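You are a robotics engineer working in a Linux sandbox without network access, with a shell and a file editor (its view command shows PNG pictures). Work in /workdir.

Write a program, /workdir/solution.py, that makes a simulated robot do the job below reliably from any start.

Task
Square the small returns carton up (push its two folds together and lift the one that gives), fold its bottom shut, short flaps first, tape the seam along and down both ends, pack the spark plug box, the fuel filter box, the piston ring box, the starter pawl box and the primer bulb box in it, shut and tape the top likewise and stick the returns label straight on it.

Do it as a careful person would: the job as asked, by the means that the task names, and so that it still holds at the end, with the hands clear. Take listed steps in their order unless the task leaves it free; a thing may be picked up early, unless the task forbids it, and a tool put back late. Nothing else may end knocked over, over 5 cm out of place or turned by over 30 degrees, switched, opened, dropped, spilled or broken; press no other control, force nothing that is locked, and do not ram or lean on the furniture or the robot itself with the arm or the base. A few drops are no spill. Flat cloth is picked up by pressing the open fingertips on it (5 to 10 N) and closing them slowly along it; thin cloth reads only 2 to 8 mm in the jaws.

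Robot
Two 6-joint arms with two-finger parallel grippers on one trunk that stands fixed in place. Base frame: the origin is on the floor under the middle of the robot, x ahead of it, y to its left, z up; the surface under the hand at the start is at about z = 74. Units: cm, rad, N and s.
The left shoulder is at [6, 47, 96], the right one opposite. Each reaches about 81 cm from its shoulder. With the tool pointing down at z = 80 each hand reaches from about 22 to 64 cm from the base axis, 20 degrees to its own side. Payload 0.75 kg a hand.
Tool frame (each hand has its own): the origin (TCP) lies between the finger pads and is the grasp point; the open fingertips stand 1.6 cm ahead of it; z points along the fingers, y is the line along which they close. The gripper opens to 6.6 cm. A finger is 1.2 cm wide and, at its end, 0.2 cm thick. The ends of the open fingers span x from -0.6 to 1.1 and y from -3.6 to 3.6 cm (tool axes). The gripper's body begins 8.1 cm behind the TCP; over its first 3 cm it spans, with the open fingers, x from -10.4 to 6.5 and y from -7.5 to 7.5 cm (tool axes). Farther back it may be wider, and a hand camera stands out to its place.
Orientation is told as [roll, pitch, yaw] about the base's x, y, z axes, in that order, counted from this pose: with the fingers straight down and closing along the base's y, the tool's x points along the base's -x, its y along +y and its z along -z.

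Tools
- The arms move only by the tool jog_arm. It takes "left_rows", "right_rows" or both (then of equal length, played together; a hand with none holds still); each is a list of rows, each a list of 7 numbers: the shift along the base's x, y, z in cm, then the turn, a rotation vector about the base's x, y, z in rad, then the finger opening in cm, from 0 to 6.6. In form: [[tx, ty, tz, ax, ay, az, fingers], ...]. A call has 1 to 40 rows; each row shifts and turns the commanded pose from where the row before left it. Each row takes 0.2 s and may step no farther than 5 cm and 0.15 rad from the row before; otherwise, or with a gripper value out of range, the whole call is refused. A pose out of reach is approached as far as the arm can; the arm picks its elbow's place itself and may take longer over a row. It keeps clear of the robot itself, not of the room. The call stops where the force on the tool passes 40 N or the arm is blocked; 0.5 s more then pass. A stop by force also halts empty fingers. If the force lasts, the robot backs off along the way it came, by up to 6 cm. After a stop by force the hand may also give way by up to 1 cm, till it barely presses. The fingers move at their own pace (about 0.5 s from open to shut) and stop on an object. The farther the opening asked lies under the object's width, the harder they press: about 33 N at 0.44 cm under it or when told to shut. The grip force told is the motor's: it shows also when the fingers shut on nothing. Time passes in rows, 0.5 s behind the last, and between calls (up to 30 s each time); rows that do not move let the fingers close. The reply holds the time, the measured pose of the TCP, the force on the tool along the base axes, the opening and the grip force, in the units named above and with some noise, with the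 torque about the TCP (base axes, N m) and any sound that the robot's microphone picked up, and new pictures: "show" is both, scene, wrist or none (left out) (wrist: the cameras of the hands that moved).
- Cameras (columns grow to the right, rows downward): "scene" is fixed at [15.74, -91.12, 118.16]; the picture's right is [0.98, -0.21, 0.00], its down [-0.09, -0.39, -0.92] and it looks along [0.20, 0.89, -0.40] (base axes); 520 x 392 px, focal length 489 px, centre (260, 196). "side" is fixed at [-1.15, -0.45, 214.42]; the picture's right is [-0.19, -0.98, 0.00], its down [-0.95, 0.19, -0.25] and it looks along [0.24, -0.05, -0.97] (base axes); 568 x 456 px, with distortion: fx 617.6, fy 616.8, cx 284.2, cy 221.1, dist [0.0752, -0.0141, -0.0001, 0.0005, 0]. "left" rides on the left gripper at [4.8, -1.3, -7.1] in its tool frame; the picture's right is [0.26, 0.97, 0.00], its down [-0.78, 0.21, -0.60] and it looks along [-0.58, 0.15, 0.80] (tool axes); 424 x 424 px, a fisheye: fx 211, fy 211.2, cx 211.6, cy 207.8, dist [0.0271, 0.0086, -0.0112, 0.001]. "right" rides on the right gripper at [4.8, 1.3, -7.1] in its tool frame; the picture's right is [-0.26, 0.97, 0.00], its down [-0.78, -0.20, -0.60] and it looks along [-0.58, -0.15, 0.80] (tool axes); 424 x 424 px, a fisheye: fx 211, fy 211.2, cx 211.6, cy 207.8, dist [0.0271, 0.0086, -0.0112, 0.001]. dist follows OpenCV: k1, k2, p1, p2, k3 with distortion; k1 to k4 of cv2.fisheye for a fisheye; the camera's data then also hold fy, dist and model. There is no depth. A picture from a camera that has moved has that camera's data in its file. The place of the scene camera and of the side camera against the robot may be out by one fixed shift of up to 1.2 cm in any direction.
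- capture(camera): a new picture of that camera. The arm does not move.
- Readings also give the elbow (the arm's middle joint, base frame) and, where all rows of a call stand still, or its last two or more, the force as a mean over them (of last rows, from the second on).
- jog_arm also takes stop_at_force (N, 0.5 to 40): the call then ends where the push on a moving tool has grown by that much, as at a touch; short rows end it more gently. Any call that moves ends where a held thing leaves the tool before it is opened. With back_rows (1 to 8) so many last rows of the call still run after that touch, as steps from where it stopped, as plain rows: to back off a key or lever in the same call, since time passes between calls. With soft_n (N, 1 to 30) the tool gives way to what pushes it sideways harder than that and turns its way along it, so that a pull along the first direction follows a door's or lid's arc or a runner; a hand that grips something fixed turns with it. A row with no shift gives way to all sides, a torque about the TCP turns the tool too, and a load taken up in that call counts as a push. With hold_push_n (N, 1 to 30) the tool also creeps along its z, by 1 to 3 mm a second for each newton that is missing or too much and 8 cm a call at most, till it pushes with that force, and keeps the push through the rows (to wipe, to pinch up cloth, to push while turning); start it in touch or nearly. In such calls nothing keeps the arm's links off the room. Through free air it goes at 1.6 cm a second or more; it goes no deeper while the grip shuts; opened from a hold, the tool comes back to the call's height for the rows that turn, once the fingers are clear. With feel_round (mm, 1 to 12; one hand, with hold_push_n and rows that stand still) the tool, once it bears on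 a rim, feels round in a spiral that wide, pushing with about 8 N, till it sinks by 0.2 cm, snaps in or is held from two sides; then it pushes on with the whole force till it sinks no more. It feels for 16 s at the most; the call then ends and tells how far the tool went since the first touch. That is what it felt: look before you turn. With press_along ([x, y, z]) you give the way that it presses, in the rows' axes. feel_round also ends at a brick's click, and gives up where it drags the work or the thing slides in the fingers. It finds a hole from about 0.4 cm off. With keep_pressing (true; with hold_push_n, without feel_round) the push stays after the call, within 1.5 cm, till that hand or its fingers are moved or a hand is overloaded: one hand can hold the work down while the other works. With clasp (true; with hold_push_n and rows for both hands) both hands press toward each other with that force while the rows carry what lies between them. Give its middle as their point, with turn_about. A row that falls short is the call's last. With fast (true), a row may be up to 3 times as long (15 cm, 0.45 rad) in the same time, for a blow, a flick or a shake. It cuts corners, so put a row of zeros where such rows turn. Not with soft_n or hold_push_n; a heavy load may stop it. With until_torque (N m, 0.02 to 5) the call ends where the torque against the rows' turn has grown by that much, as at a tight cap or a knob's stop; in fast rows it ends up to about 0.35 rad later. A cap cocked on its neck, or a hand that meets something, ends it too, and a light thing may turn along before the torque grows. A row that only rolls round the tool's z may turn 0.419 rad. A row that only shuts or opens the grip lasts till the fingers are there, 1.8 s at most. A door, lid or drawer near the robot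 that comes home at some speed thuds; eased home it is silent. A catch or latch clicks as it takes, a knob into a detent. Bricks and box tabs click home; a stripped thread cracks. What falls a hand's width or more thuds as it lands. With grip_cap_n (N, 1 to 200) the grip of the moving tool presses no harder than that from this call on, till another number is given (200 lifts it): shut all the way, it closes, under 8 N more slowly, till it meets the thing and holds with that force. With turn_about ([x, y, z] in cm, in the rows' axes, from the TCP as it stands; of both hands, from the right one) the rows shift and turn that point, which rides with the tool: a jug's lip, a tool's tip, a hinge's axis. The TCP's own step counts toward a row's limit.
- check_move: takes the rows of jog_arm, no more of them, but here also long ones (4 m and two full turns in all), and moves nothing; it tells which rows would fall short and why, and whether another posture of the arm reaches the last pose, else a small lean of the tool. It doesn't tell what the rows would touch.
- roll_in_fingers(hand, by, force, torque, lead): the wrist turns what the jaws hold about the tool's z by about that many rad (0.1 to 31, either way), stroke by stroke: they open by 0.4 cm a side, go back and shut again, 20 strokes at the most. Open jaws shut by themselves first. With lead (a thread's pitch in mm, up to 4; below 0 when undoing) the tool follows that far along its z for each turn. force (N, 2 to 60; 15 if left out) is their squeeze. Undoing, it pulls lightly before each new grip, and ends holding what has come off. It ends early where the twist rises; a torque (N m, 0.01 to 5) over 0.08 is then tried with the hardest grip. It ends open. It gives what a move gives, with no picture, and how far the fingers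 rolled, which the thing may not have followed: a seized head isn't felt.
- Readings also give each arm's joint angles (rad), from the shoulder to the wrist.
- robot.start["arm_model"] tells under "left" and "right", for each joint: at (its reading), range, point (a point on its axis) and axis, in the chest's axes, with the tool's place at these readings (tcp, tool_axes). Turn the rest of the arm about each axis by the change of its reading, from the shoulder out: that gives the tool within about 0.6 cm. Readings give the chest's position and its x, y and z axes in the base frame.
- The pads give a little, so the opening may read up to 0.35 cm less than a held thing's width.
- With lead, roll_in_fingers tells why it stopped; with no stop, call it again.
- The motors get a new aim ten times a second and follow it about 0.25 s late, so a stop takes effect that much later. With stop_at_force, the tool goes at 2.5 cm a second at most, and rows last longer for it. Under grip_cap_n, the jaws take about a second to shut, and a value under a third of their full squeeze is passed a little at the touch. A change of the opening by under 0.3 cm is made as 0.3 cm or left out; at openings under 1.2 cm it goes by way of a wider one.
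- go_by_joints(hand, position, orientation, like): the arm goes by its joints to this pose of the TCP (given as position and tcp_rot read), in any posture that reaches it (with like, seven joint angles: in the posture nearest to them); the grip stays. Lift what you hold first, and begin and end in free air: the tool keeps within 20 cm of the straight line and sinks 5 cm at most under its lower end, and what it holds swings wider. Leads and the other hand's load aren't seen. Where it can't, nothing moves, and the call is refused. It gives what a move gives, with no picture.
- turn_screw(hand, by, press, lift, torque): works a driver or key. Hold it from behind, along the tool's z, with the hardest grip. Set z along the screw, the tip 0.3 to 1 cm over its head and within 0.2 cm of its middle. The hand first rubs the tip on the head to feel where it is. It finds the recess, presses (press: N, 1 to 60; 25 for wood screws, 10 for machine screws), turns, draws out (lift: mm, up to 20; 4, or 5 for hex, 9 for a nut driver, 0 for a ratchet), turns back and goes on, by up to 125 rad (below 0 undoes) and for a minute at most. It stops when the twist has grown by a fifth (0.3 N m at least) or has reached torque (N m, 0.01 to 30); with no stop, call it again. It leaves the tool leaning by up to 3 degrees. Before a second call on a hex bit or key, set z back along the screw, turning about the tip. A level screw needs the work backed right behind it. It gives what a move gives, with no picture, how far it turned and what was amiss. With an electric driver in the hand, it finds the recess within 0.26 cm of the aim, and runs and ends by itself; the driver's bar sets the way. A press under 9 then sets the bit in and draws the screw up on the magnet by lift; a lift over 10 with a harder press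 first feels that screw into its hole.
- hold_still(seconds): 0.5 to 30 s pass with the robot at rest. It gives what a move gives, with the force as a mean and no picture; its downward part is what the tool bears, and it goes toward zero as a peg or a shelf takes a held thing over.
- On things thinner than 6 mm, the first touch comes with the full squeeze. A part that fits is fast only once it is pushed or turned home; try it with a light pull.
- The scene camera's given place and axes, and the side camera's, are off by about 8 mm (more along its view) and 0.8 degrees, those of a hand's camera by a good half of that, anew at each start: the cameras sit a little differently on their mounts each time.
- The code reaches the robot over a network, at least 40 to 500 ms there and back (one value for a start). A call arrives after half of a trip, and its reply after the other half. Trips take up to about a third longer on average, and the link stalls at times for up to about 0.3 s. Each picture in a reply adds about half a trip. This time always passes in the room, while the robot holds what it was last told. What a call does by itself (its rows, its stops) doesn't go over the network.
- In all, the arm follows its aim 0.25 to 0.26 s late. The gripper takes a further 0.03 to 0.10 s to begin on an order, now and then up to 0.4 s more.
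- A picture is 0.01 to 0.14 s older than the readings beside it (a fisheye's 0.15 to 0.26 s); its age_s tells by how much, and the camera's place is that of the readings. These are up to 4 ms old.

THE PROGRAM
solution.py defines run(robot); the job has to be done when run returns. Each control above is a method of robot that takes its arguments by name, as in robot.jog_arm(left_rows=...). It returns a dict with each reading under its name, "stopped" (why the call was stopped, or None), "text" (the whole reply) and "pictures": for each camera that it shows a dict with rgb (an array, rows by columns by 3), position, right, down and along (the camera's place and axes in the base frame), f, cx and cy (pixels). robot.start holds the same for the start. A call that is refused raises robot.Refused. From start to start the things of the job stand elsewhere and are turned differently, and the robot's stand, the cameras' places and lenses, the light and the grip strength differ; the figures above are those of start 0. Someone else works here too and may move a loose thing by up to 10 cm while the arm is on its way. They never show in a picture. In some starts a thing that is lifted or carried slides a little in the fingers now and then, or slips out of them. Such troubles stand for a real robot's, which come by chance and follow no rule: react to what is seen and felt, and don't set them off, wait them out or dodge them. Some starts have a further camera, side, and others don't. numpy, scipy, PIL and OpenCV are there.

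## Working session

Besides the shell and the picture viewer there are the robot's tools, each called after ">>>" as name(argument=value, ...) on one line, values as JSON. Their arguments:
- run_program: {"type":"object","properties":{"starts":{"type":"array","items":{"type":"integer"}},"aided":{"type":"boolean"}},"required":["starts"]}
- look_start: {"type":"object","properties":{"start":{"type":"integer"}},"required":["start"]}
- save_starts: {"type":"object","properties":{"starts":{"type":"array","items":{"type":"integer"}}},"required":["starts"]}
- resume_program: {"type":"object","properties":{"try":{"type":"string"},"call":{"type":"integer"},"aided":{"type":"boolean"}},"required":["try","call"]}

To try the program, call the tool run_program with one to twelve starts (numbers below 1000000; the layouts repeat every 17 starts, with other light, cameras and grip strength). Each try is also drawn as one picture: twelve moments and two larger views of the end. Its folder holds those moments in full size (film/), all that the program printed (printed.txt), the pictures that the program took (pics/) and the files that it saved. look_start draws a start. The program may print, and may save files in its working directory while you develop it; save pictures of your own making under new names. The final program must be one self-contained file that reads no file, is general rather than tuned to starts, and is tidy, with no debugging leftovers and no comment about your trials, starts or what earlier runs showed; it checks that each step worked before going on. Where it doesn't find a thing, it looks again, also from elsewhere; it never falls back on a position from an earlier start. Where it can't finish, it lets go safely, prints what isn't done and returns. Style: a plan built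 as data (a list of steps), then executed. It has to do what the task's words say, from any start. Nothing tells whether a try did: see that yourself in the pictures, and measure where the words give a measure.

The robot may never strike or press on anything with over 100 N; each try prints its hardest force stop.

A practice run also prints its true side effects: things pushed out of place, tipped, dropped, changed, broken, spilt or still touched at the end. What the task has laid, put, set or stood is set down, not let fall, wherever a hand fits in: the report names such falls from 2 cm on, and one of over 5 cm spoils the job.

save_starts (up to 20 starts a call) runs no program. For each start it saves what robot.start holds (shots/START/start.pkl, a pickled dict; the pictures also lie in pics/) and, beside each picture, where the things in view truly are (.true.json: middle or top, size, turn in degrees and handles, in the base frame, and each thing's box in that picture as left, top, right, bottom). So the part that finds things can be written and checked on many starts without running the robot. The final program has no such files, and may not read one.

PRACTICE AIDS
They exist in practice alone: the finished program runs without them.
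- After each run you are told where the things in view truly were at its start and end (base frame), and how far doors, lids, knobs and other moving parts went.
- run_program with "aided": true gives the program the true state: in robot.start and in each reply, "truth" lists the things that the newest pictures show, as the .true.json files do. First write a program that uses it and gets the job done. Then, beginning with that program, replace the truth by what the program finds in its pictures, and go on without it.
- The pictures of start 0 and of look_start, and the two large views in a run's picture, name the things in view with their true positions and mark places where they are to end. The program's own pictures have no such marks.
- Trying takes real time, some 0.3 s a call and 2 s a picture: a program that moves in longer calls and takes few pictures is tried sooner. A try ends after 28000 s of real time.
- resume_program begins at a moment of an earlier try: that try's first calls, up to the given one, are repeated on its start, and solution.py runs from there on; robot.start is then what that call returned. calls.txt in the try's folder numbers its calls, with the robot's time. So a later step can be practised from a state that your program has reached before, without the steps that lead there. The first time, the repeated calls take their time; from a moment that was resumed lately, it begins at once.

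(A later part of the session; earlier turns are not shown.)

>>> run_program(starts=[123,124,125,126,127,128,129,130,131,132,133,134])

```text
start 123: the program ran to its end; ended at 1518 s after 711 calls; force stops 0; side effects: none; picture: runs/079_start123/film.png
truly, at the start (base frame, cm): spark plug box middle [36.2, 46.0, 75.3], turned 42.0 degrees; small returns carton inside top [39.6, 9.8, 82.0], turned -84.0 degrees; fuel filter box middle [29.5, 30.5, 75.7], turned -3.0 degrees; piston ring box middle [29.7, -22.9, 75.0], turned 47.0 degrees; starter pawl box middle [32.0, -32.2, 75.2], turned 131.0 degrees; primer bulb box middle [40.9, -22.3, 75.6], turned -67.0 degrees; returns label middle [60.4, 35.5, 81.5], turned -61.0 degrees; small returns carton left bottom flap middle [35.2, 12.8, 75.0], turned to 0.0 degrees (shut 90.0, open 0.0); small returns carton left wall middle [43.6, 13.7, 75.0], turned to 2.0 degrees (shut 90.0, open 0.0); small returns carton front bottom flap middle [35.2, 9.3, 74.4], turned to 0.0 degrees (shut 90.0, open 0.0); small returns carton back bottom flap middle [36.9, -5.6, 75.3], turned to 0.0 degrees (shut 90.0, open 0.0); small returns carton left top flap middle [52.0, 14.7, 75.0], turned to 0.0 degrees (shut 90.0, open 0.0); small returns carton right bottom flap middle [37.6, -9.1, 74.6], turned to -0.0 degrees (shut 90.0, open 0.0); small returns carton front top flap middle [52.8, 11.3, 74.4], turned to 0.0 degrees (shut 90.0, open 0.0); small returns carton back wall middle [45.7, -4.6, 75.3], turned to 178.0 degrees (shut 90.0, open 0.0); small returns carton right wall middle [46.1, -8.1, 74.6], turned to 2.0 degrees (shut 90.0, open 0.0)
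truly, at the end (base frame, cm): small returns carton middle [45.3, 7.1, 79.4], turned -58.0 degrees; spark plug box middle [42.2, 2.8, 75.8], turned -147.0 degrees; fuel filter box middle [40.0, 6.9, 76.5], turned -146.0 degrees; piston ring box middle [32.2, 5.9, 75.9], turned -58.0 degrees; starter pawl box middle [39.0, -4.4, 76.1], turned 33.0 degrees; primer bulb box middle [34.7, 0.4, 76.1], turned 32.0 degrees; returns label middle [36.5, 1.4, 84.7], turned -147.0 degrees; small returns carton left top flap middle [35.1, 9.1, 83.9], turned to 92.9 degrees (shut 90.0, open 0.0); small returns carton back top flap middle [35.8, 0.5, 84.5], turned to 90.3 degrees (shut 90.0, open 0.0); small returns carton left wall middle [33.0, 12.3, 79.4], turned to 87.6 degrees (shut 90.0, open 0.0); small returns carton right top flap middle [42.7, -3.6, 84.0], turned to 92.0 degrees (shut 90.0, open 0.0); small returns carton front top flap middle [42.0, 5.1, 84.5], turned to 90.3 degrees (shut 90.0, open 0.0); small returns carton back wall middle [32.6, -1.5, 79.4], turned to 92.4 degrees (shut 90.0, open 0.0); small returns carton right wall middle [44.8, -6.7, 79.4], turned to 87.6 degrees (shut 90.0, open 0.0); small returns carton left bottom flap middle [35.2, 9.1, 74.7], turned to 89.7 degrees (shut 90.0, open 0.0); small returns carton back bottom flap middle [35.8, 0.5, 74.4], turned to 90.0 degrees (shut 90.0, open 0.0)
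truly, parts that move: small returns carton left bottom flap turns from 90 (shut) to 0 (open) degrees: 0 at the start, 0 to 153.4 on the way, 89.7 at the end; small returns carton left wall turns from 90 (shut) to 0 (open) degrees: 2 at the start, 2 to 133.4 on the way, 87.6 at the end; small returns carton front bottom flap turns from 90 (shut) to 0 (open) degrees: 0 at the start, -1.4 to 90.4 on the way, 90 at the end; small returns carton back bottom flap turns from 90 (shut) to 0 (open) degrees: 0 at the start, -1.5 to 90.4 on the way, 90 at the end; small returns carton left top flap turns from 90 (shut) to 0 (open) degrees: 0 at the start, 0 to 153.4 on the way, 92.9 at the end; small returns carton right bottom flap turns from 90 (shut) to 0 (open) degrees: -0 at the start, -0 to 153.2 on the way, 89.7 at the end; small returns carton front top flap turns from 90 (shut) to 0 (open) degrees: 0 at the start, -46.9 to 90.4 on the way, 90.3 at the end; small returns carton back wall turns from 90 (shut) to 0 (open) degrees: 178 at the start, 46.6 to 178 on the way, 92.4 at the end
The carton is packed, taped and labelled.

start 124: the program ran to its end; ended at 1536 s after 745 calls; force stops 0; side effects: none; picture: runs/079_start124/film.png
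truly, at the start (base frame, cm): small returns carton middle [48.0, 1.0, 74.4], turned -115.0 degrees; spark plug box middle [34.9, 33.7, 75.3], turned -127.0 degrees; small returns carton inside top [44.0, 2.9, 82.0], turned -115.0 degrees; fuel filter box middle [44.3, 36.3, 75.7], turned -160.0 degrees; piston ring box middle [35.0, -25.9, 75.0], turned -96.0 degrees; starter pawl box middle [37.1, -46.1, 75.2], turned 17.0 degrees; primer bulb box middle [37.4, -38.0, 75.6], turned 86.0 degrees; returns label middle [61.9, 33.6, 81.5], turned -85.0 degrees; small returns carton right bottom flap middle [32.4, -12.1, 74.6], turned to -0.0 degrees (shut 90.0, open 0.0); small returns carton back bottom flap middle [33.6, -8.8, 75.3], turned to 0.0 degrees (shut 90.0, open 0.0); small returns carton back wall middle [41.6, -12.6, 75.3], turned to 178.0 degrees (shut 90.0, open 0.0); small returns carton left bottom flap middle [41.9, 7.8, 75.0], turned to 0.0 degrees (shut 90.0, open 0.0); small returns carton front bottom flap middle [40.0, 4.8, 74.4], turned to 0.0 degrees (shut 90.0, open 0.0); small returns carton back top flap middle [49.6, -16.4, 75.3], turned to 0.0 degrees (shut 90.0, open 0.0); small returns carton left wall middle [49.5, 4.1, 75.0], turned to 2.0 degrees (shut 90.0, open 0.0); small returns carton front top flap middle [56.1, -2.8, 74.4], turned to 0.0 degrees (shut 90.0, open 0.0)
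truly, at the end (base frame, cm): small returns carton middle [48.5, 7.4, 79.4], turned -56.0 degrees; spark plug box middle [45.3, 2.7, 75.8], turned -145.0 degrees; small returns carton inside top [42.1, 3.1, 75.0], turned -56.0 degrees; fuel filter box middle [43.2, 7.3, 76.5], turned 36.0 degrees; piston ring box middle [35.7, 5.1, 75.9], turned 125.0 degrees; starter pawl box middle [42.9, -4.6, 76.1], turned 38.0 degrees; primer bulb box middle [38.4, 0.1, 76.1], turned 35.0 degrees; returns label middle [39.4, 1.2, 84.7], turned -146.0 degrees; small returns carton left top flap middle [38.3, 9.0, 84.0], turned to 91.6 degrees (shut 90.0, open 0.0); small returns carton back top flap middle [39.3, 0.4, 84.5], turned to 90.3 degrees (shut 90.0, open 0.0); small returns carton right top flap middle [46.3, -3.4, 84.1], turned to 90.9 degrees (shut 90.0, open 0.0); small returns carton left wall middle [36.0, 12.1, 79.4], turned to 87.5 degrees (shut 90.0, open 0.0); small returns carton back wall middle [36.1, -1.8, 79.4], turned to 92.5 degrees (shut 90.0, open 0.0); small returns carton front top flap middle [45.3, 5.2, 84.5], turned to 90.3 degrees (shut 90.0, open 0.0); small returns carton right wall middle [48.5, -6.5, 79.4], turned to 87.5 degrees (shut 90.0, open 0.0); small returns carton left bottom flap middle [38.3, 9.0, 74.7], turned to 89.7 degrees (shut 90.0, open 0.0)
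truly, parts that move: small returns carton right bottom flap turns from 90 (shut) to 0 (open) degrees: -0 at the start, -0 to 151.5 on the way, 89.7 at the end; small returns carton back bottom flap turns from 90 (shut) to 0 (open) degrees: 0 at the start, -1.5 to 90.4 on the way, 90 at the end; small returns carton back wall turns from 90 (shut) to 0 (open) degrees: 178 at the start, 48.7 to 178 on the way, 92.5 at the end; small returns carton left bottom flap turns from 90 (shut) to 0 (open) degrees: 0 at the start, 0 to 146.6 on the way, 89.7 at the end; small returns carton front bottom flap turns from 90 (shut) to 0 (open) degrees: 0 at the start, -1.4 to 90.4 on the way, 90.1 at the end; small returns carton back top flap turns from 90 (shut) to 0 (open) degrees: 0 at the start, -49.7 to 90.4 on the way, 90.3 at the end; small returns carton left wall turns from 90 (shut) to 0 (open) degrees: 2 at the start, 2 to 131.3 on the way, 87.5 at the end; small returns carton front top flap turns from 90 (shut) to 0 (open) degrees: 0 at the start, -50.6 to 90.4 on the way, 90.3 at the end
The carton is packed, taped and labelled.

start 125: the program ran to its end; ended at 1412 s after 712 calls; force stops 0; side effects: none; picture: runs/079_start125/film.png
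truly, at the start (base frame, cm): small returns carton middle [45.4, 12.6, 74.4], turned -76.0 degrees; spark plug box middle [31.7, 45.7, 75.3], turned 146.0 degrees; small returns carton inside top [41.1, 11.5, 82.0], turned -76.0 degrees; fuel filter box middle [40.7, 32.1, 75.7], turned -123.0 degrees; piston ring box middle [31.5, -22.4, 75.0], turned -79.0 degrees; starter pawl box middle [30.8, -31.2, 75.2], turned -94.0 degrees; primer bulb box middle [37.8, -39.0, 75.6], turned 86.0 degrees; returns label middle [52.6, 39.0, 81.5], turned -121.0 degrees; label feeder middle [54.8, 37.7, 77.7], turned -121.0 degrees; small returns carton back bottom flap middle [40.6, -4.2, 75.3], turned to 0.0 degrees (shut 90.0, open 0.0); small returns carton right bottom flap middle [41.8, -7.5, 74.6], turned to -0.0 degrees (shut 90.0, open 0.0); small returns carton back wall middle [49.2, -1.9, 75.3], turned to 178.0 degrees (shut 90.0, open 0.0); small returns carton front bottom flap middle [36.8, 10.3, 74.4], turned to 0.0 degrees (shut 90.0, open 0.0); small returns carton left top flap middle [52.8, 18.1, 75.0], turned to 0.0 degrees (shut 90.0, open 0.0); small returns carton left bottom flap middle [36.3, 13.8, 75.0], turned to 0.0 degrees (shut 90.0, open 0.0); small returns carton left wall middle [44.5, 16.0, 75.0], turned to 2.0 degrees (shut 90.0, open 0.0)
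truly, at the end (base frame, cm): small returns carton middle [45.7, 7.3, 79.4], turned -57.0 degrees; spark plug box middle [42.6, 2.8, 75.8], turned 34.0 degrees; small returns carton inside top [39.2, 3.2, 75.0], turned -57.0 degrees; fuel filter box middle [40.5, 7.3, 76.5], turned -145.0 degrees; piston ring box middle [32.4, 5.6, 75.9], turned -55.0 degrees; starter pawl box middle [39.2, -3.9, 76.1], turned -149.0 degrees; primer bulb box middle [35.1, 0.3, 76.1], turned 32.0 degrees; returns label middle [36.4, 1.0, 84.7], turned -147.0 degrees; small returns carton left top flap middle [35.5, 9.2, 83.9], turned to 92.8 degrees (shut 90.0, open 0.0); small returns carton back top flap middle [36.3, 0.5, 84.5], turned to 90.3 degrees (shut 90.0, open 0.0); small returns carton left wall middle [33.3, 12.3, 79.4], turned to 87.4 degrees (shut 90.0, open 0.0); small returns carton right top flap middle [43.2, -3.4, 84.1], turned to 90.0 degrees (shut 90.0, open 0.0); small returns carton front top flap middle [42.5, 5.2, 84.5], turned to 90.3 degrees (shut 90.0, open 0.0); small returns carton back wall middle [33.1, -1.5, 79.4], turned to 92.6 degrees (shut 90.0, open 0.0); small returns carton right wall middle [45.4, -6.5, 79.4], turned to 87.4 degrees (shut 90.0, open 0.0); small returns carton left bottom flap middle [35.5, 9.2, 74.7], turned to 89.7 degrees (shut 90.0, open 0.0)
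truly, parts that move: small returns carton back bottom flap turns from 90 (shut) to 0 (open) degrees: 0 at the start, -1.5 to 90.4 on the way, 90 at the end; small returns carton right bottom flap turns from 90 (shut) to 0 (open) degrees: -0 at the start, -0 to 153.1 on the way, 89.7 at the end; small returns carton back wall turns from 90 (shut) to 0 (open) degrees: 178 at the start, 47.7 to 178 on the way, 92.6 at the end; small returns carton front bottom flap turns from 90 (shut) to 0 (open) degrees: 0 at the start, -1.4 to 90.4 on the way, 90 at the end; small returns carton left top flap turns from 90 (shut) to 0 (open) degrees: 0 at the start, 0 to 153.4 on the way, 92.8 at the end; small returns carton left bottom flap turns from 90 (shut) to 0 (open) degrees: 0 at the start, 0 to 150.8 on the way, 89.7 at the end; small returns carton left wall turns from 90 (shut) to 0 (open) degrees: 2 at the start, 2 to 132.3 on the way, 87.4 at the end; small returns carton front top flap turns from 90 (shut) to 0 (open) degrees: 0 at the start, -49.6 to 90.4 on the way, 90.3 at the end
The carton is packed, taped and labelled.

start 126: the program ran to its end; ended at 1478 s after 729 calls; force stops 0; side effects: none; picture: runs/079_start126/film.png
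truly, at the start (base frame, cm): small returns carton middle [41.7, 0.2, 74.4], turned -72.0 degrees; spark plug box middle [35.0, 43.2, 75.3], turned 165.0 degrees; small returns carton inside top [37.4, -1.2, 82.1], turned -72.0 degrees; fuel filter box middle [29.5, 34.4, 75.7], turned 8.0 degrees; piston ring box middle [24.3, -25.4, 75.0], turned 45.0 degrees; starter pawl box middle [25.9, -40.3, 75.2], turned -37.0 degrees; primer bulb box middle [33.8, -28.0, 75.6], turned -103.0 degrees; returns label middle [49.0, 34.7, 81.5], turned -88.0 degrees; label feeder middle [51.6, 34.8, 77.7], turned -88.0 degrees; small returns carton back bottom flap middle [37.7, -16.8, 75.3], turned to 0.0 degrees (shut 90.0, open 0.0); small returns carton right bottom flap middle [39.2, -20.0, 74.6], turned to -0.0 degrees (shut 90.0, open 0.0); small returns carton front bottom flap middle [33.2, -2.5, 74.4], turned to 0.0 degrees (shut 90.0, open 0.0); small returns carton back wall middle [46.2, -14.1, 75.3], turned to 178.0 degrees (shut 90.0, open 0.0); small returns carton left bottom flap middle [32.5, 1.0, 75.0], turned to 0.0 degrees (shut 90.0, open 0.0); small returns carton left top flap middle [48.7, 6.1, 75.0], turned to 0.0 degrees (shut 90.0, open 0.0); small returns carton left wall middle [40.6, 3.5, 75.0], turned to 2.0 degrees (shut 90.0, open 0.0)
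truly, at the end (base frame, cm): small returns carton middle [42.2, 7.6, 79.4], turned -58.0 degrees; spark plug box middle [39.1, 3.3, 75.8], turned 32.0 degrees; small returns carton inside top [35.7, 3.5, 75.0], turned -58.0 degrees; fuel filter box middle [37.0, 7.5, 76.5], turned -146.0 degrees; piston ring box middle [28.7, 6.0, 75.9], turned 125.0 degrees; starter pawl box middle [35.7, -4.0, 76.1], turned 35.0 degrees; primer bulb box middle [31.1, 0.6, 76.1], turned 122.0 degrees; returns label middle [32.9, 1.9, 84.7], turned -148.0 degrees; small returns carton left top flap middle [32.0, 9.5, 84.0], turned to 91.2 degrees (shut 90.0, open 0.0); small returns carton back top flap middle [32.7, 0.9, 84.5], turned to 90.3 degrees (shut 90.0, open 0.0); small returns carton left wall middle [29.9, 12.7, 79.4], turned to 87.5 degrees (shut 90.0, open 0.0); small returns carton right top flap middle [39.6, -3.1, 84.0], turned to 92.1 degrees (shut 90.0, open 0.0); small returns carton front top flap middle [38.9, 5.5, 84.5], turned to 90.3 degrees (shut 90.0, open 0.0); small returns carton back wall middle [29.5, -1.1, 79.4], turned to 92.5 degrees (shut 90.0, open 0.0); small returns carton right wall middle [41.8, -6.3, 79.4], turned to 87.5 degrees (shut 90.0, open 0.0); small returns carton left bottom flap middle [32.0, 9.5, 74.7], turned to 89.7 degrees (shut 90.0, open 0.0)
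truly, parts that move: small returns carton back bottom flap turns from 90 (shut) to 0 (open) degrees: 0 at the start, -1.5 to 90.4 on the way, 90 at the end; small returns carton right bottom flap turns from 90 (shut) to 0 (open) degrees: -0 at the start, -0 to 153 on the way, 89.7 at the end; small returns carton front bottom flap turns from 90 (shut) to 0 (open) degrees: 0 at the start, -1.4 to 90.4 on the way, 90 at the end; small returns carton back wall turns from 90 (shut) to 0 (open) degrees: 178 at the start, 46 to 178 on the way, 92.5 at the end; small returns carton left bottom flap turns from 90 (shut) to 0 (open) degrees: 0 at the start, 0 to 153.6 on the way, 89.7 at the end; small returns carton left top flap turns from 90 (shut) to 0 (open) degrees: 0 at the start, 0 to 150.8 on the way, 91.2 at the end; small returns carton left wall turns from 90 (shut) to 0 (open) degrees: 2 at the start, 2 to 134 on the way, 87.5 at the end; small returns carton front top flap turns from 90 (shut) to 0 (open) degrees: 0 at the start, -46.5 to 90.4 on the way, 90.3 at the end
The carton is packed, taped and labelled.

start 127: the program ran to its end; ended at 1578 s after 720 calls; force stops 0; side effects: none; picture: runs/079_start127/film.png
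truly, at the start (base frame, cm): small returns carton middle [42.0, 11.6, 74.4], turned -78.0 degrees; spark plug box middle [28.6, 40.2, 75.3], turned -65.0 degrees; small returns carton inside top [37.6, 10.7, 82.0], turned -78.0 degrees; fuel filter box middle [43.2, 37.0, 75.7], turned -46.0 degrees; piston ring box middle [30.2, -23.0, 75.0], turned -11.0 degrees; starter pawl box middle [29.1, -30.6, 75.2], turned 13.0 degrees; primer bulb box middle [31.9, -41.1, 75.6], turned -17.0 degrees; returns label middle [58.3, 35.8, 81.5], turned -69.0 degrees; small returns carton back bottom flap middle [36.4, -4.9, 75.3], turned to 0.0 degrees (shut 90.0, open 0.0); small returns carton back wall middle [45.1, -3.1, 75.3], turned to 178.0 degrees (shut 90.0, open 0.0); small returns carton front bottom flap middle [33.3, 9.7, 74.4], turned to 0.0 degrees (shut 90.0, open 0.0); small returns carton left bottom flap middle [33.0, 13.3, 75.0], turned to 0.0 degrees (shut 90.0, open 0.0); small returns carton back top flap middle [53.8, -1.2, 75.3], turned to 0.0 degrees (shut 90.0, open 0.0); small returns carton left wall middle [41.3, 15.0, 75.0], turned to 2.0 degrees (shut 90.0, open 0.0); small returns carton front top flap middle [50.7, 13.4, 74.4], turned to 0.0 degrees (shut 90.0, open 0.0); small returns carton left top flap middle [49.6, 16.8, 75.0], turned to 0.0 degrees (shut 90.0, open 0.0)
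truly, at the end (base frame, cm): small returns carton middle [45.5, 7.3, 79.4], turned -58.0 degrees; spark plug box middle [42.5, 2.8, 75.8], turned 33.0 degrees; small returns carton inside top [39.0, 3.2, 75.0], turned -58.0 degrees; fuel filter box middle [40.1, 7.3, 76.5], turned -146.0 degrees; piston ring box middle [32.8, 5.5, 75.9], turned 123.0 degrees; starter pawl box middle [39.5, -4.2, 76.1], turned 31.0 degrees; primer bulb box middle [35.1, 0.4, 76.1], turned 123.0 degrees; returns label middle [36.6, 1.0, 84.7], turned -147.0 degrees; small returns carton left top flap middle [35.4, 9.3, 83.9], turned to 92.8 degrees (shut 90.0, open 0.0); small returns carton back top flap middle [36.1, 0.6, 84.5], turned to 90.3 degrees (shut 90.0, open 0.0); small returns carton left wall middle [33.3, 12.4, 79.4], turned to 87.5 degrees (shut 90.0, open 0.0); small returns carton right top flap middle [43.0, -3.4, 84.1], turned to 90.0 degrees (shut 90.0, open 0.0); small returns carton front top flap middle [42.3, 5.2, 84.5], turned to 90.3 degrees (shut 90.0, open 0.0); small returns carton back wall middle [32.9, -1.4, 79.4], turned to 92.5 degrees (shut 90.0, open 0.0); small returns carton right wall middle [45.1, -6.6, 79.4], turned to 87.5 degrees (shut 90.0, open 0.0); small returns carton left bottom flap middle [35.4, 9.2, 74.7], turned to 89.7 degrees (shut 90.0, open 0.0)
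truly, parts that move: small returns carton back bottom flap turns from 90 (shut) to 0 (open) degrees: 0 at the start, -1.5 to 90.4 on the way, 90 at the end; small returns carton back wall turns from 90 (shut) to 0 (open) degrees: 178 at the start, 45 to 178 on the way, 92.5 at the end; small returns carton front bottom flap turns from 90 (shut) to 0 (open) degrees: 0 at the start, -1.4 to 90.4 on the way, 90 at the end; small returns carton left bottom flap turns from 90 (shut) to 0 (open) degrees: 0 at the start, 0 to 148.1 on the way, 89.7 at the end; small returns carton back top flap turns from 90 (shut) to 0 (open) degrees: 0 at the start, -54.2 to 90.4 on the way, 90.3 at the end; small returns carton left wall turns from 90 (shut) to 0 (open) degrees: 2 at the start, 2 to 135 on the way, 87.5 at the end; small returns carton front top flap turns from 90 (shut) to 0 (open) degrees: 0 at the start, -47.5 to 90.4 on the way, 90.3 at the end; small returns carton left top flap turns from 90 (shut) to 0 (open) degrees: 0 at the start, 0 to 153.3 on the way, 92.8 at the end
The carton is packed, taped and labelled.

start 128: the program ran to its end; ended at 1482 s after 712 calls; force stops 0; side effects: none; picture: runs/079_start128/film.png
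truly, at the start (base frame, cm): small returns carton middle [48.3, 4.8, 74.4], turned -102.0 degrees; spark plug box middle [37.6, 31.2, 75.3], turned 34.0 degrees; small returns carton inside top [44.0, 5.8, 82.0], turned -102.0 degrees; fuel filter box middle [46.5, 29.9, 75.7], turned -96.0 degrees; piston ring box middle [31.6, -23.7, 75.0], turned -168.0 degrees; starter pawl box middle [37.1, -32.1, 75.2], turned -93.0 degrees; primer bulb box middle [47.7, -24.9, 75.6], turned -89.0 degrees; returns label middle [60.0, 33.9, 81.5], turned -71.0 degrees; small returns carton back bottom flap middle [36.4, -7.9, 75.3], turned to 0.0 degrees (shut 90.0, open 0.0); small returns carton right bottom flap middle [36.0, -11.4, 74.6], turned to -0.0 degrees (shut 90.0, open 0.0); small returns carton back wall middle [45.1, -9.8, 75.3], turned to 178.0 degrees (shut 90.0, open 0.0); small returns carton front bottom flap middle [39.6, 6.7, 74.4], turned to 0.0 degrees (shut 90.0, open 0.0); small returns carton back top flap middle [53.8, -11.7, 75.3], turned to 0.0 degrees (shut 90.0, open 0.0); small returns carton left bottom flap middle [40.8, 10.1, 75.0], turned to 0.0 degrees (shut 90.0, open 0.0); small returns carton left wall middle [49.1, 8.3, 75.0], turned to 2.0 degrees (shut 90.0, open 0.0); small returns carton front top flap middle [57.0, 2.9, 74.4], turned to 0.0 degrees (shut 90.0, open 0.0)
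truly, at the end (base frame, cm): small returns carton middle [48.5, 7.6, 79.4], turned -58.0 degrees; spark plug box middle [45.4, 3.3, 75.8], turned -147.0 degrees; small returns carton inside top [42.0, 3.4, 75.0], turned -58.0 degrees; fuel filter box middle [43.3, 7.8, 76.5], turned 35.0 degrees; piston ring box middle [35.4, 6.0, 75.9], turned 123.0 degrees; starter pawl box middle [42.1, -3.9, 76.1], turned -146.0 degrees; returns label middle [39.5, 1.5, 84.7], turned -147.0 degrees; small returns carton left top flap middle [38.3, 9.5, 84.0], turned to 91.1 degrees (shut 90.0, open 0.0); small returns carton back top flap middle [39.0, 0.9, 84.5], turned to 90.3 degrees (shut 90.0, open 0.0); small returns carton left wall middle [36.1, 12.6, 79.4], turned to 87.7 degrees (shut 90.0, open 0.0); small returns carton right top flap middle [46.0, -3.1, 84.0], turned to 92.1 degrees (shut 90.0, open 0.0); small returns carton front top flap middle [45.2, 5.5, 84.5], turned to 90.3 degrees (shut 90.0, open 0.0); small returns carton back wall middle [35.8, -1.2, 79.4], turned to 92.3 degrees (shut 90.0, open 0.0); small returns carton right wall middle [48.1, -6.2, 79.4], turned to 87.7 degrees (shut 90.0, open 0.0); small returns carton left bottom flap middle [38.3, 9.5, 74.7], turned to 89.7 degrees (shut 90.0, open 0.0); small returns carton back bottom flap middle [39.0, 0.9, 74.4], turned to 90.0 degrees (shut 90.0, open 0.0)
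truly, parts that move: small returns carton back bottom flap turns from 90 (shut) to 0 (open) degrees: 0 at the start, -1.5 to 90.4 on the way, 90 at the end; small returns carton right bottom flap turns from 90 (shut) to 0 (open) degrees: -0 at the start, -0 to 153.9 on the way, 89.7 at the end; small returns carton back wall turns from 90 (shut) to 0 (open) degrees: 178 at the start, 48.5 to 178 on the way, 92.3 at the end; small returns carton front bottom flap turns from 90 (shut) to 0 (open) degrees: 0 at the start, -1.4 to 90.4 on the way, 90 at the end; small returns carton back top flap turns from 90 (shut) to 0 (open) degrees: 0 at the start, -48.9 to 90.4 on the way, 90.3 at the end; small returns carton left bottom flap turns from 90 (shut) to 0 (open) degrees: 0 at the start, 0 to 148 on the way, 89.7 at the end; small returns carton left wall turns from 90 (shut) to 0 (open) degrees: 2 at the start, 2 to 131.5 on the way, 87.7 at the end; small returns carton front top flap turns from 90 (shut) to 0 (open) degrees: 0 at the start, -49.1 to 90.4 on the way, 90.3 at the end
The carton is packed, taped and labelled.

start 129: the program ran to its end; ended at 1476 s after 753 calls; force stops 0; side effects: none; picture: runs/079_start129/film.png
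truly, at the start (base frame, cm): spark plug box middle [37.8, 34.9, 75.3], turned 106.0 degrees; small returns carton inside top [42.1, 8.0, 82.0], turned -108.0 degrees; fuel filter box middle [31.4, 31.0, 75.7], turned -97.0 degrees; piston ring box middle [34.5, -25.6, 75.0], turned -96.0 degrees; starter pawl box middle [45.4, -49.0, 75.2], turned -117.0 degrees; primer bulb box middle [51.5, -24.9, 75.6], turned -64.0 degrees; returns label middle [47.6, 37.8, 81.5], turned -115.0 degrees; small returns carton back bottom flap middle [33.2, -4.9, 75.3], turned to 0.0 degrees (shut 90.0, open 0.0); small returns carton right bottom flap middle [32.4, -8.3, 74.6], turned to -0.0 degrees (shut 90.0, open 0.0); small returns carton left bottom flap middle [39.4, 12.6, 75.0], turned to 0.0 degrees (shut 90.0, open 0.0); small returns carton front bottom flap middle [37.9, 9.3, 74.4], turned to 0.0 degrees (shut 90.0, open 0.0); small returns carton back wall middle [41.6, -7.7, 75.3], turned to 178.0 degrees (shut 90.0, open 0.0); small returns carton right wall middle [40.5, -11.0, 74.6], turned to 2.0 degrees (shut 90.0, open 0.0); small returns carton left wall middle [47.4, 9.9, 75.0], turned to 2.0 degrees (shut 90.0, open 0.0); small returns carton right top flap middle [48.6, -13.7, 74.6], turned to -0.0 degrees (shut 90.0, open 0.0); small returns carton back top flap middle [50.0, -10.5, 75.3], turned to 0.0 degrees (shut 90.0, open 0.0)
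truly, at the end (base frame, cm): small returns carton middle [48.3, 7.6, 79.4], turned -58.0 degrees; spark plug box middle [45.2, 3.3, 75.8], turned -148.0 degrees; small returns carton inside top [41.8, 3.6, 75.0], turned -58.0 degrees; fuel filter box middle [42.8, 7.4, 76.5], turned 35.0 degrees; piston ring box middle [35.4, 5.9, 75.9], turned 124.0 degrees; starter pawl box middle [42.0, -3.6, 76.1], turned -147.0 degrees; primer bulb box middle [37.9, 0.9, 76.1], turned -148.0 degrees; returns label middle [39.1, 1.7, 84.7], turned -146.0 degrees; small returns carton left top flap middle [38.2, 9.6, 83.9], turned to 93.1 degrees (shut 90.0, open 0.0); small returns carton left wall middle [36.0, 12.8, 79.4], turned to 87.6 degrees (shut 90.0, open 0.0); small returns carton back top flap middle [38.9, 1.0, 84.5], turned to 90.4 degrees (shut 90.0, open 0.0); small returns carton right top flap middle [45.8, -3.0, 83.9], turned to 92.8 degrees (shut 90.0, open 0.0); small returns carton front top flap middle [45.1, 5.6, 84.5], turned to 90.3 degrees (shut 90.0, open 0.0); small returns carton back wall middle [35.6, -1.1, 79.4], turned to 92.4 degrees (shut 90.0, open 0.0); small returns carton right wall middle [47.9, -6.2, 79.4], turned to 87.6 degrees (shut 90.0, open 0.0); small returns carton left bottom flap middle [38.2, 9.6, 74.7], turned to 89.7 degrees (shut 90.0, open 0.0)
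truly, parts that move: small returns carton back bottom flap turns from 90 (shut) to 0 (open) degrees: 0 at the start, -1.5 to 90.4 on the way, 90 at the end; small returns carton right bottom flap turns from 90 (shut) to 0 (open) degrees: -0 at the start, -0 to 152.9 on the way, 89.7 at the end; small returns carton left bottom flap turns from 90 (shut) to 0 (open) degrees: 0 at the start, 0 to 150.2 on the way, 89.7 at the end; small returns carton front bottom flap turns from 90 (shut) to 0 (open) degrees: 0 at the start, -1.4 to 90.4 on the way, 90.1 at the end; small returns carton back wall turns from 90 (shut) to 0 (open) degrees: 178 at the start, 45 to 178 on the way, 92.4 at the end; small returns carton right wall turns from 90 (shut) to 0 (open) degrees: 2 at the start, 2 to 135 on the way, 87.6 at the end; small returns carton left wall turns from 90 (shut) to 0 (open) degrees: 2 at the start, 2 to 135 on the way, 87.6 at the end; small returns carton right top flap turns from 90 (shut) to 0 (open) degrees: -0 at the start, -0 to 153.5 on the way, 92.8 at the end
The carton is packed, taped and labelled.

start 130: the program ran to its end; ended at 1710 s after 795 calls; force stops 0; side effects: none; picture: runs/079_start130/film.png
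truly, at the start (base frame, cm): small returns carton middle [41.8, 5.5, 74.4], turned -70.0 degrees; spark plug box middle [37.8, 33.6, 75.3], turned 152.0 degrees; small returns carton inside top [37.6, 4.0, 82.0], turned -70.0 degrees; fuel filter box middle [48.3, 31.3, 75.7], turned 54.0 degrees; piston ring box middle [34.4, -22.8, 75.1], turned 41.0 degrees; starter pawl box middle [36.2, -46.4, 75.2], turned -115.0 degrees; primer bulb box middle [46.8, -27.2, 75.6], turned -101.0 degrees; returns label middle [58.9, 33.6, 81.5], turned -72.0 degrees; small returns carton back bottom flap middle [38.6, -11.6, 75.3], turned to 0.0 degrees (shut 90.0, open 0.0); small returns carton left bottom flap middle [32.6, 5.9, 75.0], turned to 0.0 degrees (shut 90.0, open 0.0); small returns carton left wall middle [40.6, 8.8, 75.0], turned to 2.0 degrees (shut 90.0, open 0.0); small returns carton back wall middle [46.9, -8.6, 75.3], turned to 178.0 degrees (shut 90.0, open 0.0); small returns carton front bottom flap middle [33.5, 2.5, 74.4], turned to 0.0 degrees (shut 90.0, open 0.0); small returns carton left top flap middle [48.6, 11.7, 75.0], turned to 0.0 degrees (shut 90.0, open 0.0); small returns carton front top flap middle [50.2, 8.5, 74.4], turned to 0.0 degrees (shut 90.0, open 0.0); small returns carton back top flap middle [55.3, -5.6, 75.3], turned to 0.0 degrees (shut 90.0, open 0.0)
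truly, at the end (base frame, cm): small returns carton middle [48.5, 7.2, 79.4], turned -58.0 degrees; spark plug box middle [45.1, 3.9, 75.8], turned 32.0 degrees; small returns carton inside top [42.0, 3.1, 75.0], turned -58.0 degrees; fuel filter box middle [43.3, 7.3, 76.5], turned 34.0 degrees; piston ring box middle [35.3, 5.9, 75.9], turned -57.0 degrees; starter pawl box middle [42.3, -4.5, 76.1], turned -147.0 degrees; primer bulb box middle [38.0, 0.8, 76.1], turned 122.0 degrees; returns label middle [39.8, 0.5, 84.7], turned -146.0 degrees; small returns carton left top flap middle [38.3, 9.2, 83.9], turned to 92.7 degrees (shut 90.0, open 0.0); small returns carton back top flap middle [39.0, 0.6, 84.5], turned to 90.3 degrees (shut 90.0, open 0.0); small returns carton right top flap middle [45.9, -3.4, 84.0], turned to 91.5 degrees (shut 90.0, open 0.0); small returns carton left wall middle [36.2, 12.4, 79.4], turned to 87.7 degrees (shut 90.0, open 0.0); small returns carton back wall middle [35.8, -1.4, 79.4], turned to 92.3 degrees (shut 90.0, open 0.0); small returns carton front top flap middle [45.2, 5.2, 84.5], turned to 90.3 degrees (shut 90.0, open 0.0); small returns carton right wall middle [48.1, -6.6, 79.4], turned to 87.7 degrees (shut 90.0, open 0.0); small returns carton left bottom flap middle [38.3, 9.2, 74.7], turned to 89.7 degrees (shut 90.0, open 0.0)
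truly, parts that move: small returns carton back bottom flap turns from 90 (shut) to 0 (open) degrees: 0 at the start, -1.5 to 90.4 on the way, 90 at the end; small returns carton left bottom flap turns from 90 (shut) to 0 (open) degrees: 0 at the start, 0 to 152.1 on the way, 89.7 at the end; small returns carton left wall turns from 90 (shut) to 0 (open) degrees: 2 at the start, 2 to 135 on the way, 87.7 at the end; small returns carton back wall turns from 90 (shut) to 0 (open) degrees: 178 at the start, 45 to 178 on the way, 92.3 at the end; small returns carton front bottom flap turns from 90 (shut) to 0 (open) degrees: 0 at the start, -1.4 to 90.4 on the way, 90 at the end; small returns carton left top flap turns from 90 (shut) to 0 (open) degrees: 0 at the start, 0 to 153.6 on the way, 92.7 at the end; small returns carton front top flap turns from 90 (shut) to 0 (open) degrees: 0 at the start, -46.9 to 90.4 on the way, 90.3 at the end; small returns carton back top flap turns from 90 (shut) to 0 (open) degrees: 0 at the start, -50.7 to 90.4 on the way, 90.3 at the end
Trying to pack the primer bulb box: the right hand is held up by something.
The carton is packed, taped and labelled.

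start 131: the program ran to its end; ended at 1501 s after 727 calls; force stops 0; side effects: none; picture: runs/079_start131/film.png
truly, at the start (base frame, cm): small returns carton middle [46.9, 3.4, 74.4], turned -99.0 degrees; spark plug box middle [33.7, 37.6, 75.3], turned 95.0 degrees; small returns carton inside top [42.5, 4.1, 82.0], turned -99.0 degrees; fuel filter box middle [43.1, 39.8, 75.7], turned 118.0 degrees; piston ring box middle [33.6, -28.5, 75.0], turned -3.0 degrees; starter pawl box middle [36.0, -36.9, 75.2], turned -170.0 degrees; primer bulb box middle [35.7, -45.6, 75.6], turned 133.0 degrees; returns label middle [62.3, 34.2, 81.5], turned -98.0 degrees; small returns carton back bottom flap middle [35.7, -10.0, 75.3], turned to 0.0 degrees (shut 90.0, open 0.0); small returns carton back wall middle [44.4, -11.4, 75.3], turned to 178.0 degrees (shut 90.0, open 0.0); small returns carton left bottom flap middle [39.0, 8.2, 75.0], turned to 0.0 degrees (shut 90.0, open 0.0); small returns carton front bottom flap middle [38.1, 4.8, 74.4], turned to 0.0 degrees (shut 90.0, open 0.0); small returns carton left wall middle [47.4, 6.8, 75.0], turned to 2.0 degrees (shut 90.0, open 0.0); small returns carton back top flap middle [53.2, -12.9, 75.3], turned to 0.0 degrees (shut 90.0, open 0.0); small returns carton left top flap middle [55.8, 5.5, 75.0], turned to 0.0 degrees (shut 90.0, open 0.0); red tape gun middle [58.4, -31.1, 76.9], turned 10.0 degrees
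truly, at the end (base frame, cm): small returns carton middle [48.5, 6.8, 79.4], turned -58.0 degrees; spark plug box middle [44.7, 2.7, 75.8], turned -147.0 degrees; small returns carton inside top [42.0, 2.7, 75.0], turned -58.0 degrees; fuel filter box middle [43.3, 6.8, 76.5], turned -146.0 degrees; piston ring box middle [35.7, 5.1, 75.9], turned -57.0 degrees; starter pawl box middle [41.7, -4.4, 76.1], turned -148.0 degrees; primer bulb box middle [37.9, -0.1, 76.1], turned 32.0 degrees; returns label middle [39.5, 0.8, 84.7], turned -146.0 degrees; small returns carton left top flap middle [38.4, 8.8, 84.1], turned to 90.0 degrees (shut 90.0, open 0.0); small returns carton back top flap middle [39.0, 0.2, 84.5], turned to 90.3 degrees (shut 90.0, open 0.0); small returns carton left wall middle [36.2, 12.0, 79.4], turned to 87.7 degrees (shut 90.0, open 0.0); small returns carton right top flap middle [45.9, -3.8, 84.0], turned to 91.9 degrees (shut 90.0, open 0.0); small returns carton front top flap middle [45.3, 4.8, 84.5], turned to 90.2 degrees (shut 90.0, open 0.0); small returns carton back wall middle [35.8, -1.8, 79.4], turned to 92.3 degrees (shut 90.0, open 0.0); small returns carton right wall middle [48.1, -7.0, 79.4], turned to 87.7 degrees (shut 90.0, open 0.0); small returns carton left bottom flap middle [38.4, 8.8, 74.7], turned to 89.7 degrees (shut 90.0, open 0.0)
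truly, parts that move: small returns carton back bottom flap turns from 90 (shut) to 0 (open) degrees: 0 at the start, -1.5 to 90.4 on the way, 90 at the end; small returns carton back wall turns from 90 (shut) to 0 (open) degrees: 178 at the start, 46.4 to 178 on the way, 92.3 at the end; small returns carton left bottom flap turns from 90 (shut) to 0 (open) degrees: 0 at the start, 0 to 151.9 on the way, 89.7 at the end; small returns carton front bottom flap turns from 90 (shut) to 0 (open) degrees: 0 at the start, -1.4 to 90.4 on the way, 90 at the end; small returns carton left wall turns from 90 (shut) to 0 (open) degrees: 2 at the start, 2 to 133.6 on the way, 87.7 at the end; small returns carton back top flap turns from 90 (shut) to 0 (open) degrees: 0 at the start, -59.5 to 90.4 on the way, 90.3 at the end; small returns carton left top flap turns from 90 (shut) to 0 (open) degrees: 0 at the start, 0 to 147.2 on the way, 90 at the end; small returns carton front top flap turns from 90 (shut) to 0 (open) degrees: 0 at the start, -58.2 to 90.4 on the way, 90.2 at the end
The carton is packed, taped and labelled.

start 132: the program ran to its end; ended at 1537 s after 741 calls; force stops 0; side effects: none; picture: runs/079_start132/film.png
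truly, at the start (base frame, cm): spark plug box middle [33.6, 31.5, 75.3], turned 58.0 degrees; small returns carton inside top [39.9, 3.4, 82.0], turned -74.0 degrees; fuel filter box middle [47.8, 33.2, 75.7], turned 40.0 degrees; piston ring box middle [34.9, -24.6, 75.0], turned 81.0 degrees; starter pawl box middle [35.5, -43.7, 75.2], turned -138.0 degrees; primer bulb box middle [37.3, -32.5, 75.6], turned 146.0 degrees; returns label middle [61.8, 31.7, 81.5], turned -59.0 degrees; small returns carton back bottom flap middle [39.7, -12.2, 75.3], turned to 0.0 degrees (shut 90.0, open 0.0); small returns carton right bottom flap middle [41.0, -15.5, 74.6], turned to -0.0 degrees (shut 90.0, open 0.0); small returns carton front bottom flap middle [35.7, 2.2, 74.4], turned to 0.0 degrees (shut 90.0, open 0.0); small returns carton back wall middle [48.3, -9.8, 75.3], turned to 178.0 degrees (shut 90.0, open 0.0); small returns carton left bottom flap middle [35.1, 5.7, 75.0], turned to 0.0 degrees (shut 90.0, open 0.0); small returns carton right wall middle [49.2, -13.2, 74.6], turned to 2.0 degrees (shut 90.0, open 0.0); small returns carton left wall middle [43.3, 8.0, 75.0], turned to 2.0 degrees (shut 90.0, open 0.0); small returns carton back top flap middle [56.8, -7.4, 75.3], turned to 0.0 degrees (shut 90.0, open 0.0); small returns carton right top flap middle [57.4, -10.9, 74.6], turned to -0.0 degrees (shut 90.0, open 0.0)
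truly, at the end (base frame, cm): small returns carton middle [48.5, 7.1, 79.4], turned -57.0 degrees; spark plug box middle [45.1, 3.0, 75.8], turned -147.0 degrees; fuel filter box middle [43.4, 7.1, 76.5], turned 35.0 degrees; piston ring box middle [35.0, 5.4, 75.9], turned -147.0 degrees; starter pawl box middle [42.2, -4.5, 76.1], turned -147.0 degrees; primer bulb box middle [37.7, 0.3, 76.1], turned -57.0 degrees; returns label middle [39.8, 0.7, 84.7], turned -145.0 degrees; small returns carton left top flap middle [38.3, 9.0, 83.9], turned to 92.8 degrees (shut 90.0, open 0.0); small returns carton back top flap middle [39.1, 0.4, 84.5], turned to 90.3 degrees (shut 90.0, open 0.0); small returns carton left wall middle [36.1, 12.1, 79.4], turned to 87.5 degrees (shut 90.0, open 0.0); small returns carton right top flap middle [46.1, -3.6, 84.1], turned to 90.0 degrees (shut 90.0, open 0.0); small returns carton back wall middle [35.9, -1.7, 79.4], turned to 92.5 degrees (shut 90.0, open 0.0); small returns carton front top flap middle [45.3, 5.1, 84.5], turned to 90.3 degrees (shut 90.0, open 0.0); small returns carton right wall middle [48.2, -6.7, 79.4], turned to 87.5 degrees (shut 90.0, open 0.0); small returns carton left bottom flap middle [38.3, 9.0, 74.7], turned to 89.7 degrees (shut 90.0, open 0.0); small returns carton back bottom flap middle [39.1, 0.4, 74.4], turned to 90.0 degrees (shut 90.0, open 0.0)
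truly, parts that move: small returns carton back bottom flap turns from 90 (shut) to 0 (open) degrees: 0 at the start, 0 to 90.4 on the way, 90 at the end; small returns carton right bottom flap turns from 90 (shut) to 0 (open) degrees: -0 at the start, -0 to 153.2 on the way, 89.7 at the end; small returns carton front bottom flap turns from 90 (shut) to 0 (open) degrees: 0 at the start, 0 to 90.4 on the way, 90 at the end; small returns carton back wall turns from 90 (shut) to 0 (open) degrees: 178 at the start, 48.9 to 178 on the way, 92.5 at the end; small returns carton left bottom flap turns from 90 (shut) to 0 (open) degrees: 0 at the start, 0 to 148.8 on the way, 89.7 at the end; small returns carton right wall turns from 90 (shut) to 0 (open) degrees: 2 at the start, 2 to 131.1 on the way, 87.5 at the end; small returns carton left wall turns from 90 (shut) to 0 (open) degrees: 2 at the start, 2 to 131.1 on the way, 87.5 at the end; small returns carton back top flap turns from 90 (shut) to 0 (open) degrees: 0 at the start, -51.1 to 90.4 on the way, 90.3 at the end
The carton is packed, taped and labelled.

start 133: the program ran to its end; ended at 1604 s after 763 calls; force stops 0; side effects: none; picture: runs/079_start133/film.png
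truly, at the start (base frame, cm): small returns carton middle [39.2, 8.9, 74.4], turned -92.0 degrees; spark plug box middle [35.2, 41.1, 75.3], turned 30.0 degrees; small returns carton inside top [34.8, 9.1, 82.0], turned -92.0 degrees; fuel filter box middle [45.0, 34.6, 75.7], turned 51.0 degrees; piston ring box middle [34.9, -24.2, 75.0], turned -24.0 degrees; starter pawl box middle [32.8, -31.9, 75.2], turned 12.0 degrees; primer bulb box middle [52.5, -24.2, 75.6], turned -77.0 degrees; returns label middle [61.4, 34.3, 81.5], turned -68.0 degrees; small returns carton back wall middle [38.8, -6.1, 75.3], turned to 178.0 degrees (shut 90.0, open 0.0); small returns carton back bottom flap middle [29.9, -5.8, 75.3], turned to 0.0 degrees (shut 90.0, open 0.0); label feeder middle [63.8, 35.3, 77.7], turned -68.0 degrees; small returns carton back top flap middle [47.7, -6.3, 75.3], turned to 0.0 degrees (shut 90.0, open 0.0); small returns carton left top flap middle [47.8, 12.2, 75.0], turned to 0.0 degrees (shut 90.0, open 0.0); small returns carton left wall middle [39.3, 12.4, 75.0], turned to 2.0 degrees (shut 90.0, open 0.0); small returns carton front bottom flap middle [30.4, 9.2, 74.4], turned to 0.0 degrees (shut 90.0, open 0.0); small returns carton left bottom flap middle [30.9, 12.7, 75.0], turned to 0.0 degrees (shut 90.0, open 0.0)
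truly, at the end (base frame, cm): small returns carton middle [48.6, 7.3, 79.4], turned -58.0 degrees; spark plug box middle [45.8, 3.2, 75.8], turned -147.0 degrees; small returns carton inside top [42.1, 3.2, 75.0], turned -58.0 degrees; fuel filter box middle [43.5, 7.3, 76.5], turned -146.0 degrees; starter pawl box middle [42.4, -4.1, 76.1], turned 37.0 degrees; primer bulb box middle [37.9, 0.7, 76.1], turned 123.0 degrees; returns label middle [39.5, 1.5, 84.7], turned -147.0 degrees; small returns carton left top flap middle [38.4, 9.3, 83.9], turned to 93.0 degrees (shut 90.0, open 0.0); small returns carton back top flap middle [39.1, 0.7, 84.5], turned to 90.3 degrees (shut 90.0, open 0.0); small returns carton left wall middle [36.2, 12.4, 79.4], turned to 87.7 degrees (shut 90.0, open 0.0); small returns carton right top flap middle [46.0, -3.3, 84.0], turned to 92.1 degrees (shut 90.0, open 0.0); small returns carton front top flap middle [45.3, 5.3, 84.5], turned to 90.3 degrees (shut 90.0, open 0.0); small returns carton back wall middle [35.9, -1.4, 79.4], turned to 92.3 degrees (shut 90.0, open 0.0); small returns carton right wall middle [48.2, -6.5, 79.4], turned to 87.7 degrees (shut 90.0, open 0.0); small returns carton left bottom flap middle [38.4, 9.3, 74.7], turned to 89.7 degrees (shut 90.0, open 0.0); small returns carton back bottom flap middle [39.1, 0.7, 74.4], turned to 90.0 degrees (shut 90.0, open 0.0)
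truly, parts that move: small returns carton back wall turns from 90 (shut) to 0 (open) degrees: 178 at the start, 46.8 to 178 on the way, 92.3 at the end; small returns carton back bottom flap turns from 90 (shut) to 0 (open) degrees: 0 at the start, -1.5 to 90.4 on the way, 90 at the end; small returns carton back top flap turns from 90 (shut) to 0 (open) degrees: 0 at the start, -52.2 to 90.4 on the way, 90.3 at the end; small returns carton left top flap turns from 90 (shut) to 0 (open) degrees: 0 at the start, 0 to 153.4 on the way, 93 at the end; small returns carton left wall turns from 90 (shut) to 0 (open) degrees: 2 at the start, 2 to 133.2 on the way, 87.7 at the end; small returns carton front bottom flap turns from 90 (shut) to 0 (open) degrees: 0 at the start, -1.4 to 90.4 on the way, 90 at the end; small returns carton left bottom flap turns from 90 (shut) to 0 (open) degrees: 0 at the start, 0 to 147.9 on the way, 89.7 at the end; small returns carton front top flap turns from 90 (shut) to 0 (open) degrees: 0 at the start, -48.8 to 90.5 on the way, 90.3 at the end
Trying to tape the top seam: stopped in row 9 (right hand): the held thing left the tool; the commanded pose is now the measured one.
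The carton is packed, taped and labelled.

start 134: the program ran to its end; ended at 1619 s after 723 calls; force stops 0; side effects: none; picture: runs/079_start134/film.png
truly, at the start (base frame, cm): spark plug box middle [35.6, 29.5, 75.3], turned -11.0 degrees; small returns carton inside top [35.0, 6.6, 82.0], turned -87.0 degrees; fuel filter box middle [27.2, 41.0, 75.7], turned -29.0 degrees; piston ring box middle [25.7, -23.2, 75.0], turned 99.0 degrees; starter pawl box middle [23.0, -44.9, 75.2], turned -164.0 degrees; primer bulb box middle [23.2, -36.0, 75.6], turned 152.0 degrees; returns label middle [51.1, 33.6, 81.5], turned -88.0 degrees; small returns carton back bottom flap middle [31.3, -8.6, 75.3], turned to 0.0 degrees (shut 90.0, open 0.0); small returns carton back wall middle [40.2, -8.2, 75.3], turned to 178.0 degrees (shut 90.0, open 0.0); small returns carton back top flap middle [49.0, -7.8, 75.3], turned to 0.0 degrees (shut 90.0, open 0.0); small returns carton front bottom flap middle [30.6, 6.4, 74.4], turned to 0.0 degrees (shut 90.0, open 0.0); small returns carton left bottom flap middle [30.8, 9.9, 75.0], turned to 0.0 degrees (shut 90.0, open 0.0); small returns carton left wall middle [39.3, 10.3, 75.0], turned to 2.0 degrees (shut 90.0, open 0.0); small returns carton front top flap middle [48.3, 7.2, 74.4], turned to 0.0 degrees (shut 90.0, open 0.0); small returns carton left top flap middle [47.8, 10.7, 75.0], turned to 0.0 degrees (shut 90.0, open 0.0); label feeder middle [53.7, 33.7, 77.7], turned -88.0 degrees
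truly, at the end (base frame, cm): small returns carton middle [42.6, 7.0, 79.4], turned -55.0 degrees; spark plug box middle [39.7, 2.3, 75.8], turned -145.0 degrees; small returns carton inside top [36.4, 2.6, 75.0], turned -55.0 degrees; fuel filter box middle [37.2, 6.4, 76.5], turned -143.0 degrees; piston ring box middle [29.2, 4.6, 75.9], turned 127.0 degrees; starter pawl box middle [36.7, -5.1, 76.1], turned -147.0 degrees; primer bulb box middle [32.6, -0.4, 76.1], turned -145.0 degrees; returns label middle [33.8, 0.4, 84.7], turned -145.0 degrees; small returns carton left top flap middle [32.4, 8.4, 84.1], turned to 90.8 degrees (shut 90.0, open 0.0); small returns carton back top flap middle [33.6, -0.2, 84.5], turned to 90.3 degrees (shut 90.0, open 0.0); small returns carton right top flap middle [40.7, -3.8, 84.1], turned to 90.4 degrees (shut 90.0, open 0.0); small returns carton left wall middle [30.1, 11.4, 79.4], turned to 87.5 degrees (shut 90.0, open 0.0); small returns carton back wall middle [30.5, -2.4, 79.4], turned to 92.5 degrees (shut 90.0, open 0.0); small returns carton front top flap middle [39.5, 4.8, 84.5], turned to 90.3 degrees (shut 90.0, open 0.0); small returns carton right wall middle [43.0, -6.9, 79.4], turned to 87.5 degrees (shut 90.0, open 0.0); small returns carton left bottom flap middle [32.4, 8.4, 74.7], turned to 89.7 degrees (shut 90.0, open 0.0)
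truly, parts that move: small returns carton back bottom flap turns from 90 (shut) to 0 (open) degrees: 0 at the start, -1.5 to 90.4 on the way, 90 at the end; small returns carton back wall turns from 90 (shut) to 0 (open) degrees: 178 at the start, 47.1 to 178 on the way, 92.5 at the end; small returns carton back top flap turns from 90 (shut) to 0 (open) degrees: 0 at the start, -50.9 to 90.4 on the way, 90.3 at the end; small returns carton front bottom flap turns from 90 (shut) to 0 (open) degrees: 0 at the start, -1.4 to 90.4 on the way, 90 at the end; small returns carton left bottom flap turns from 90 (shut) to 0 (open) degrees: 0 at the start, 0 to 153.4 on the way, 89.7 at the end; small returns carton left wall turns from 90 (shut) to 0 (open) degrees: 2 at the start, 2 to 132.9 on the way, 87.5 at the end; small returns carton front top flap turns from 90 (shut) to 0 (open) degrees: 0 at the start, -49.6 to 90.4 on the way, 90.3 at the end; small returns carton left top flap turns from 90 (shut) to 0 (open) degrees: 0 at the start, 0 to 150 on the way, 90.8 at the end
The carton is packed, taped and labelled.
```

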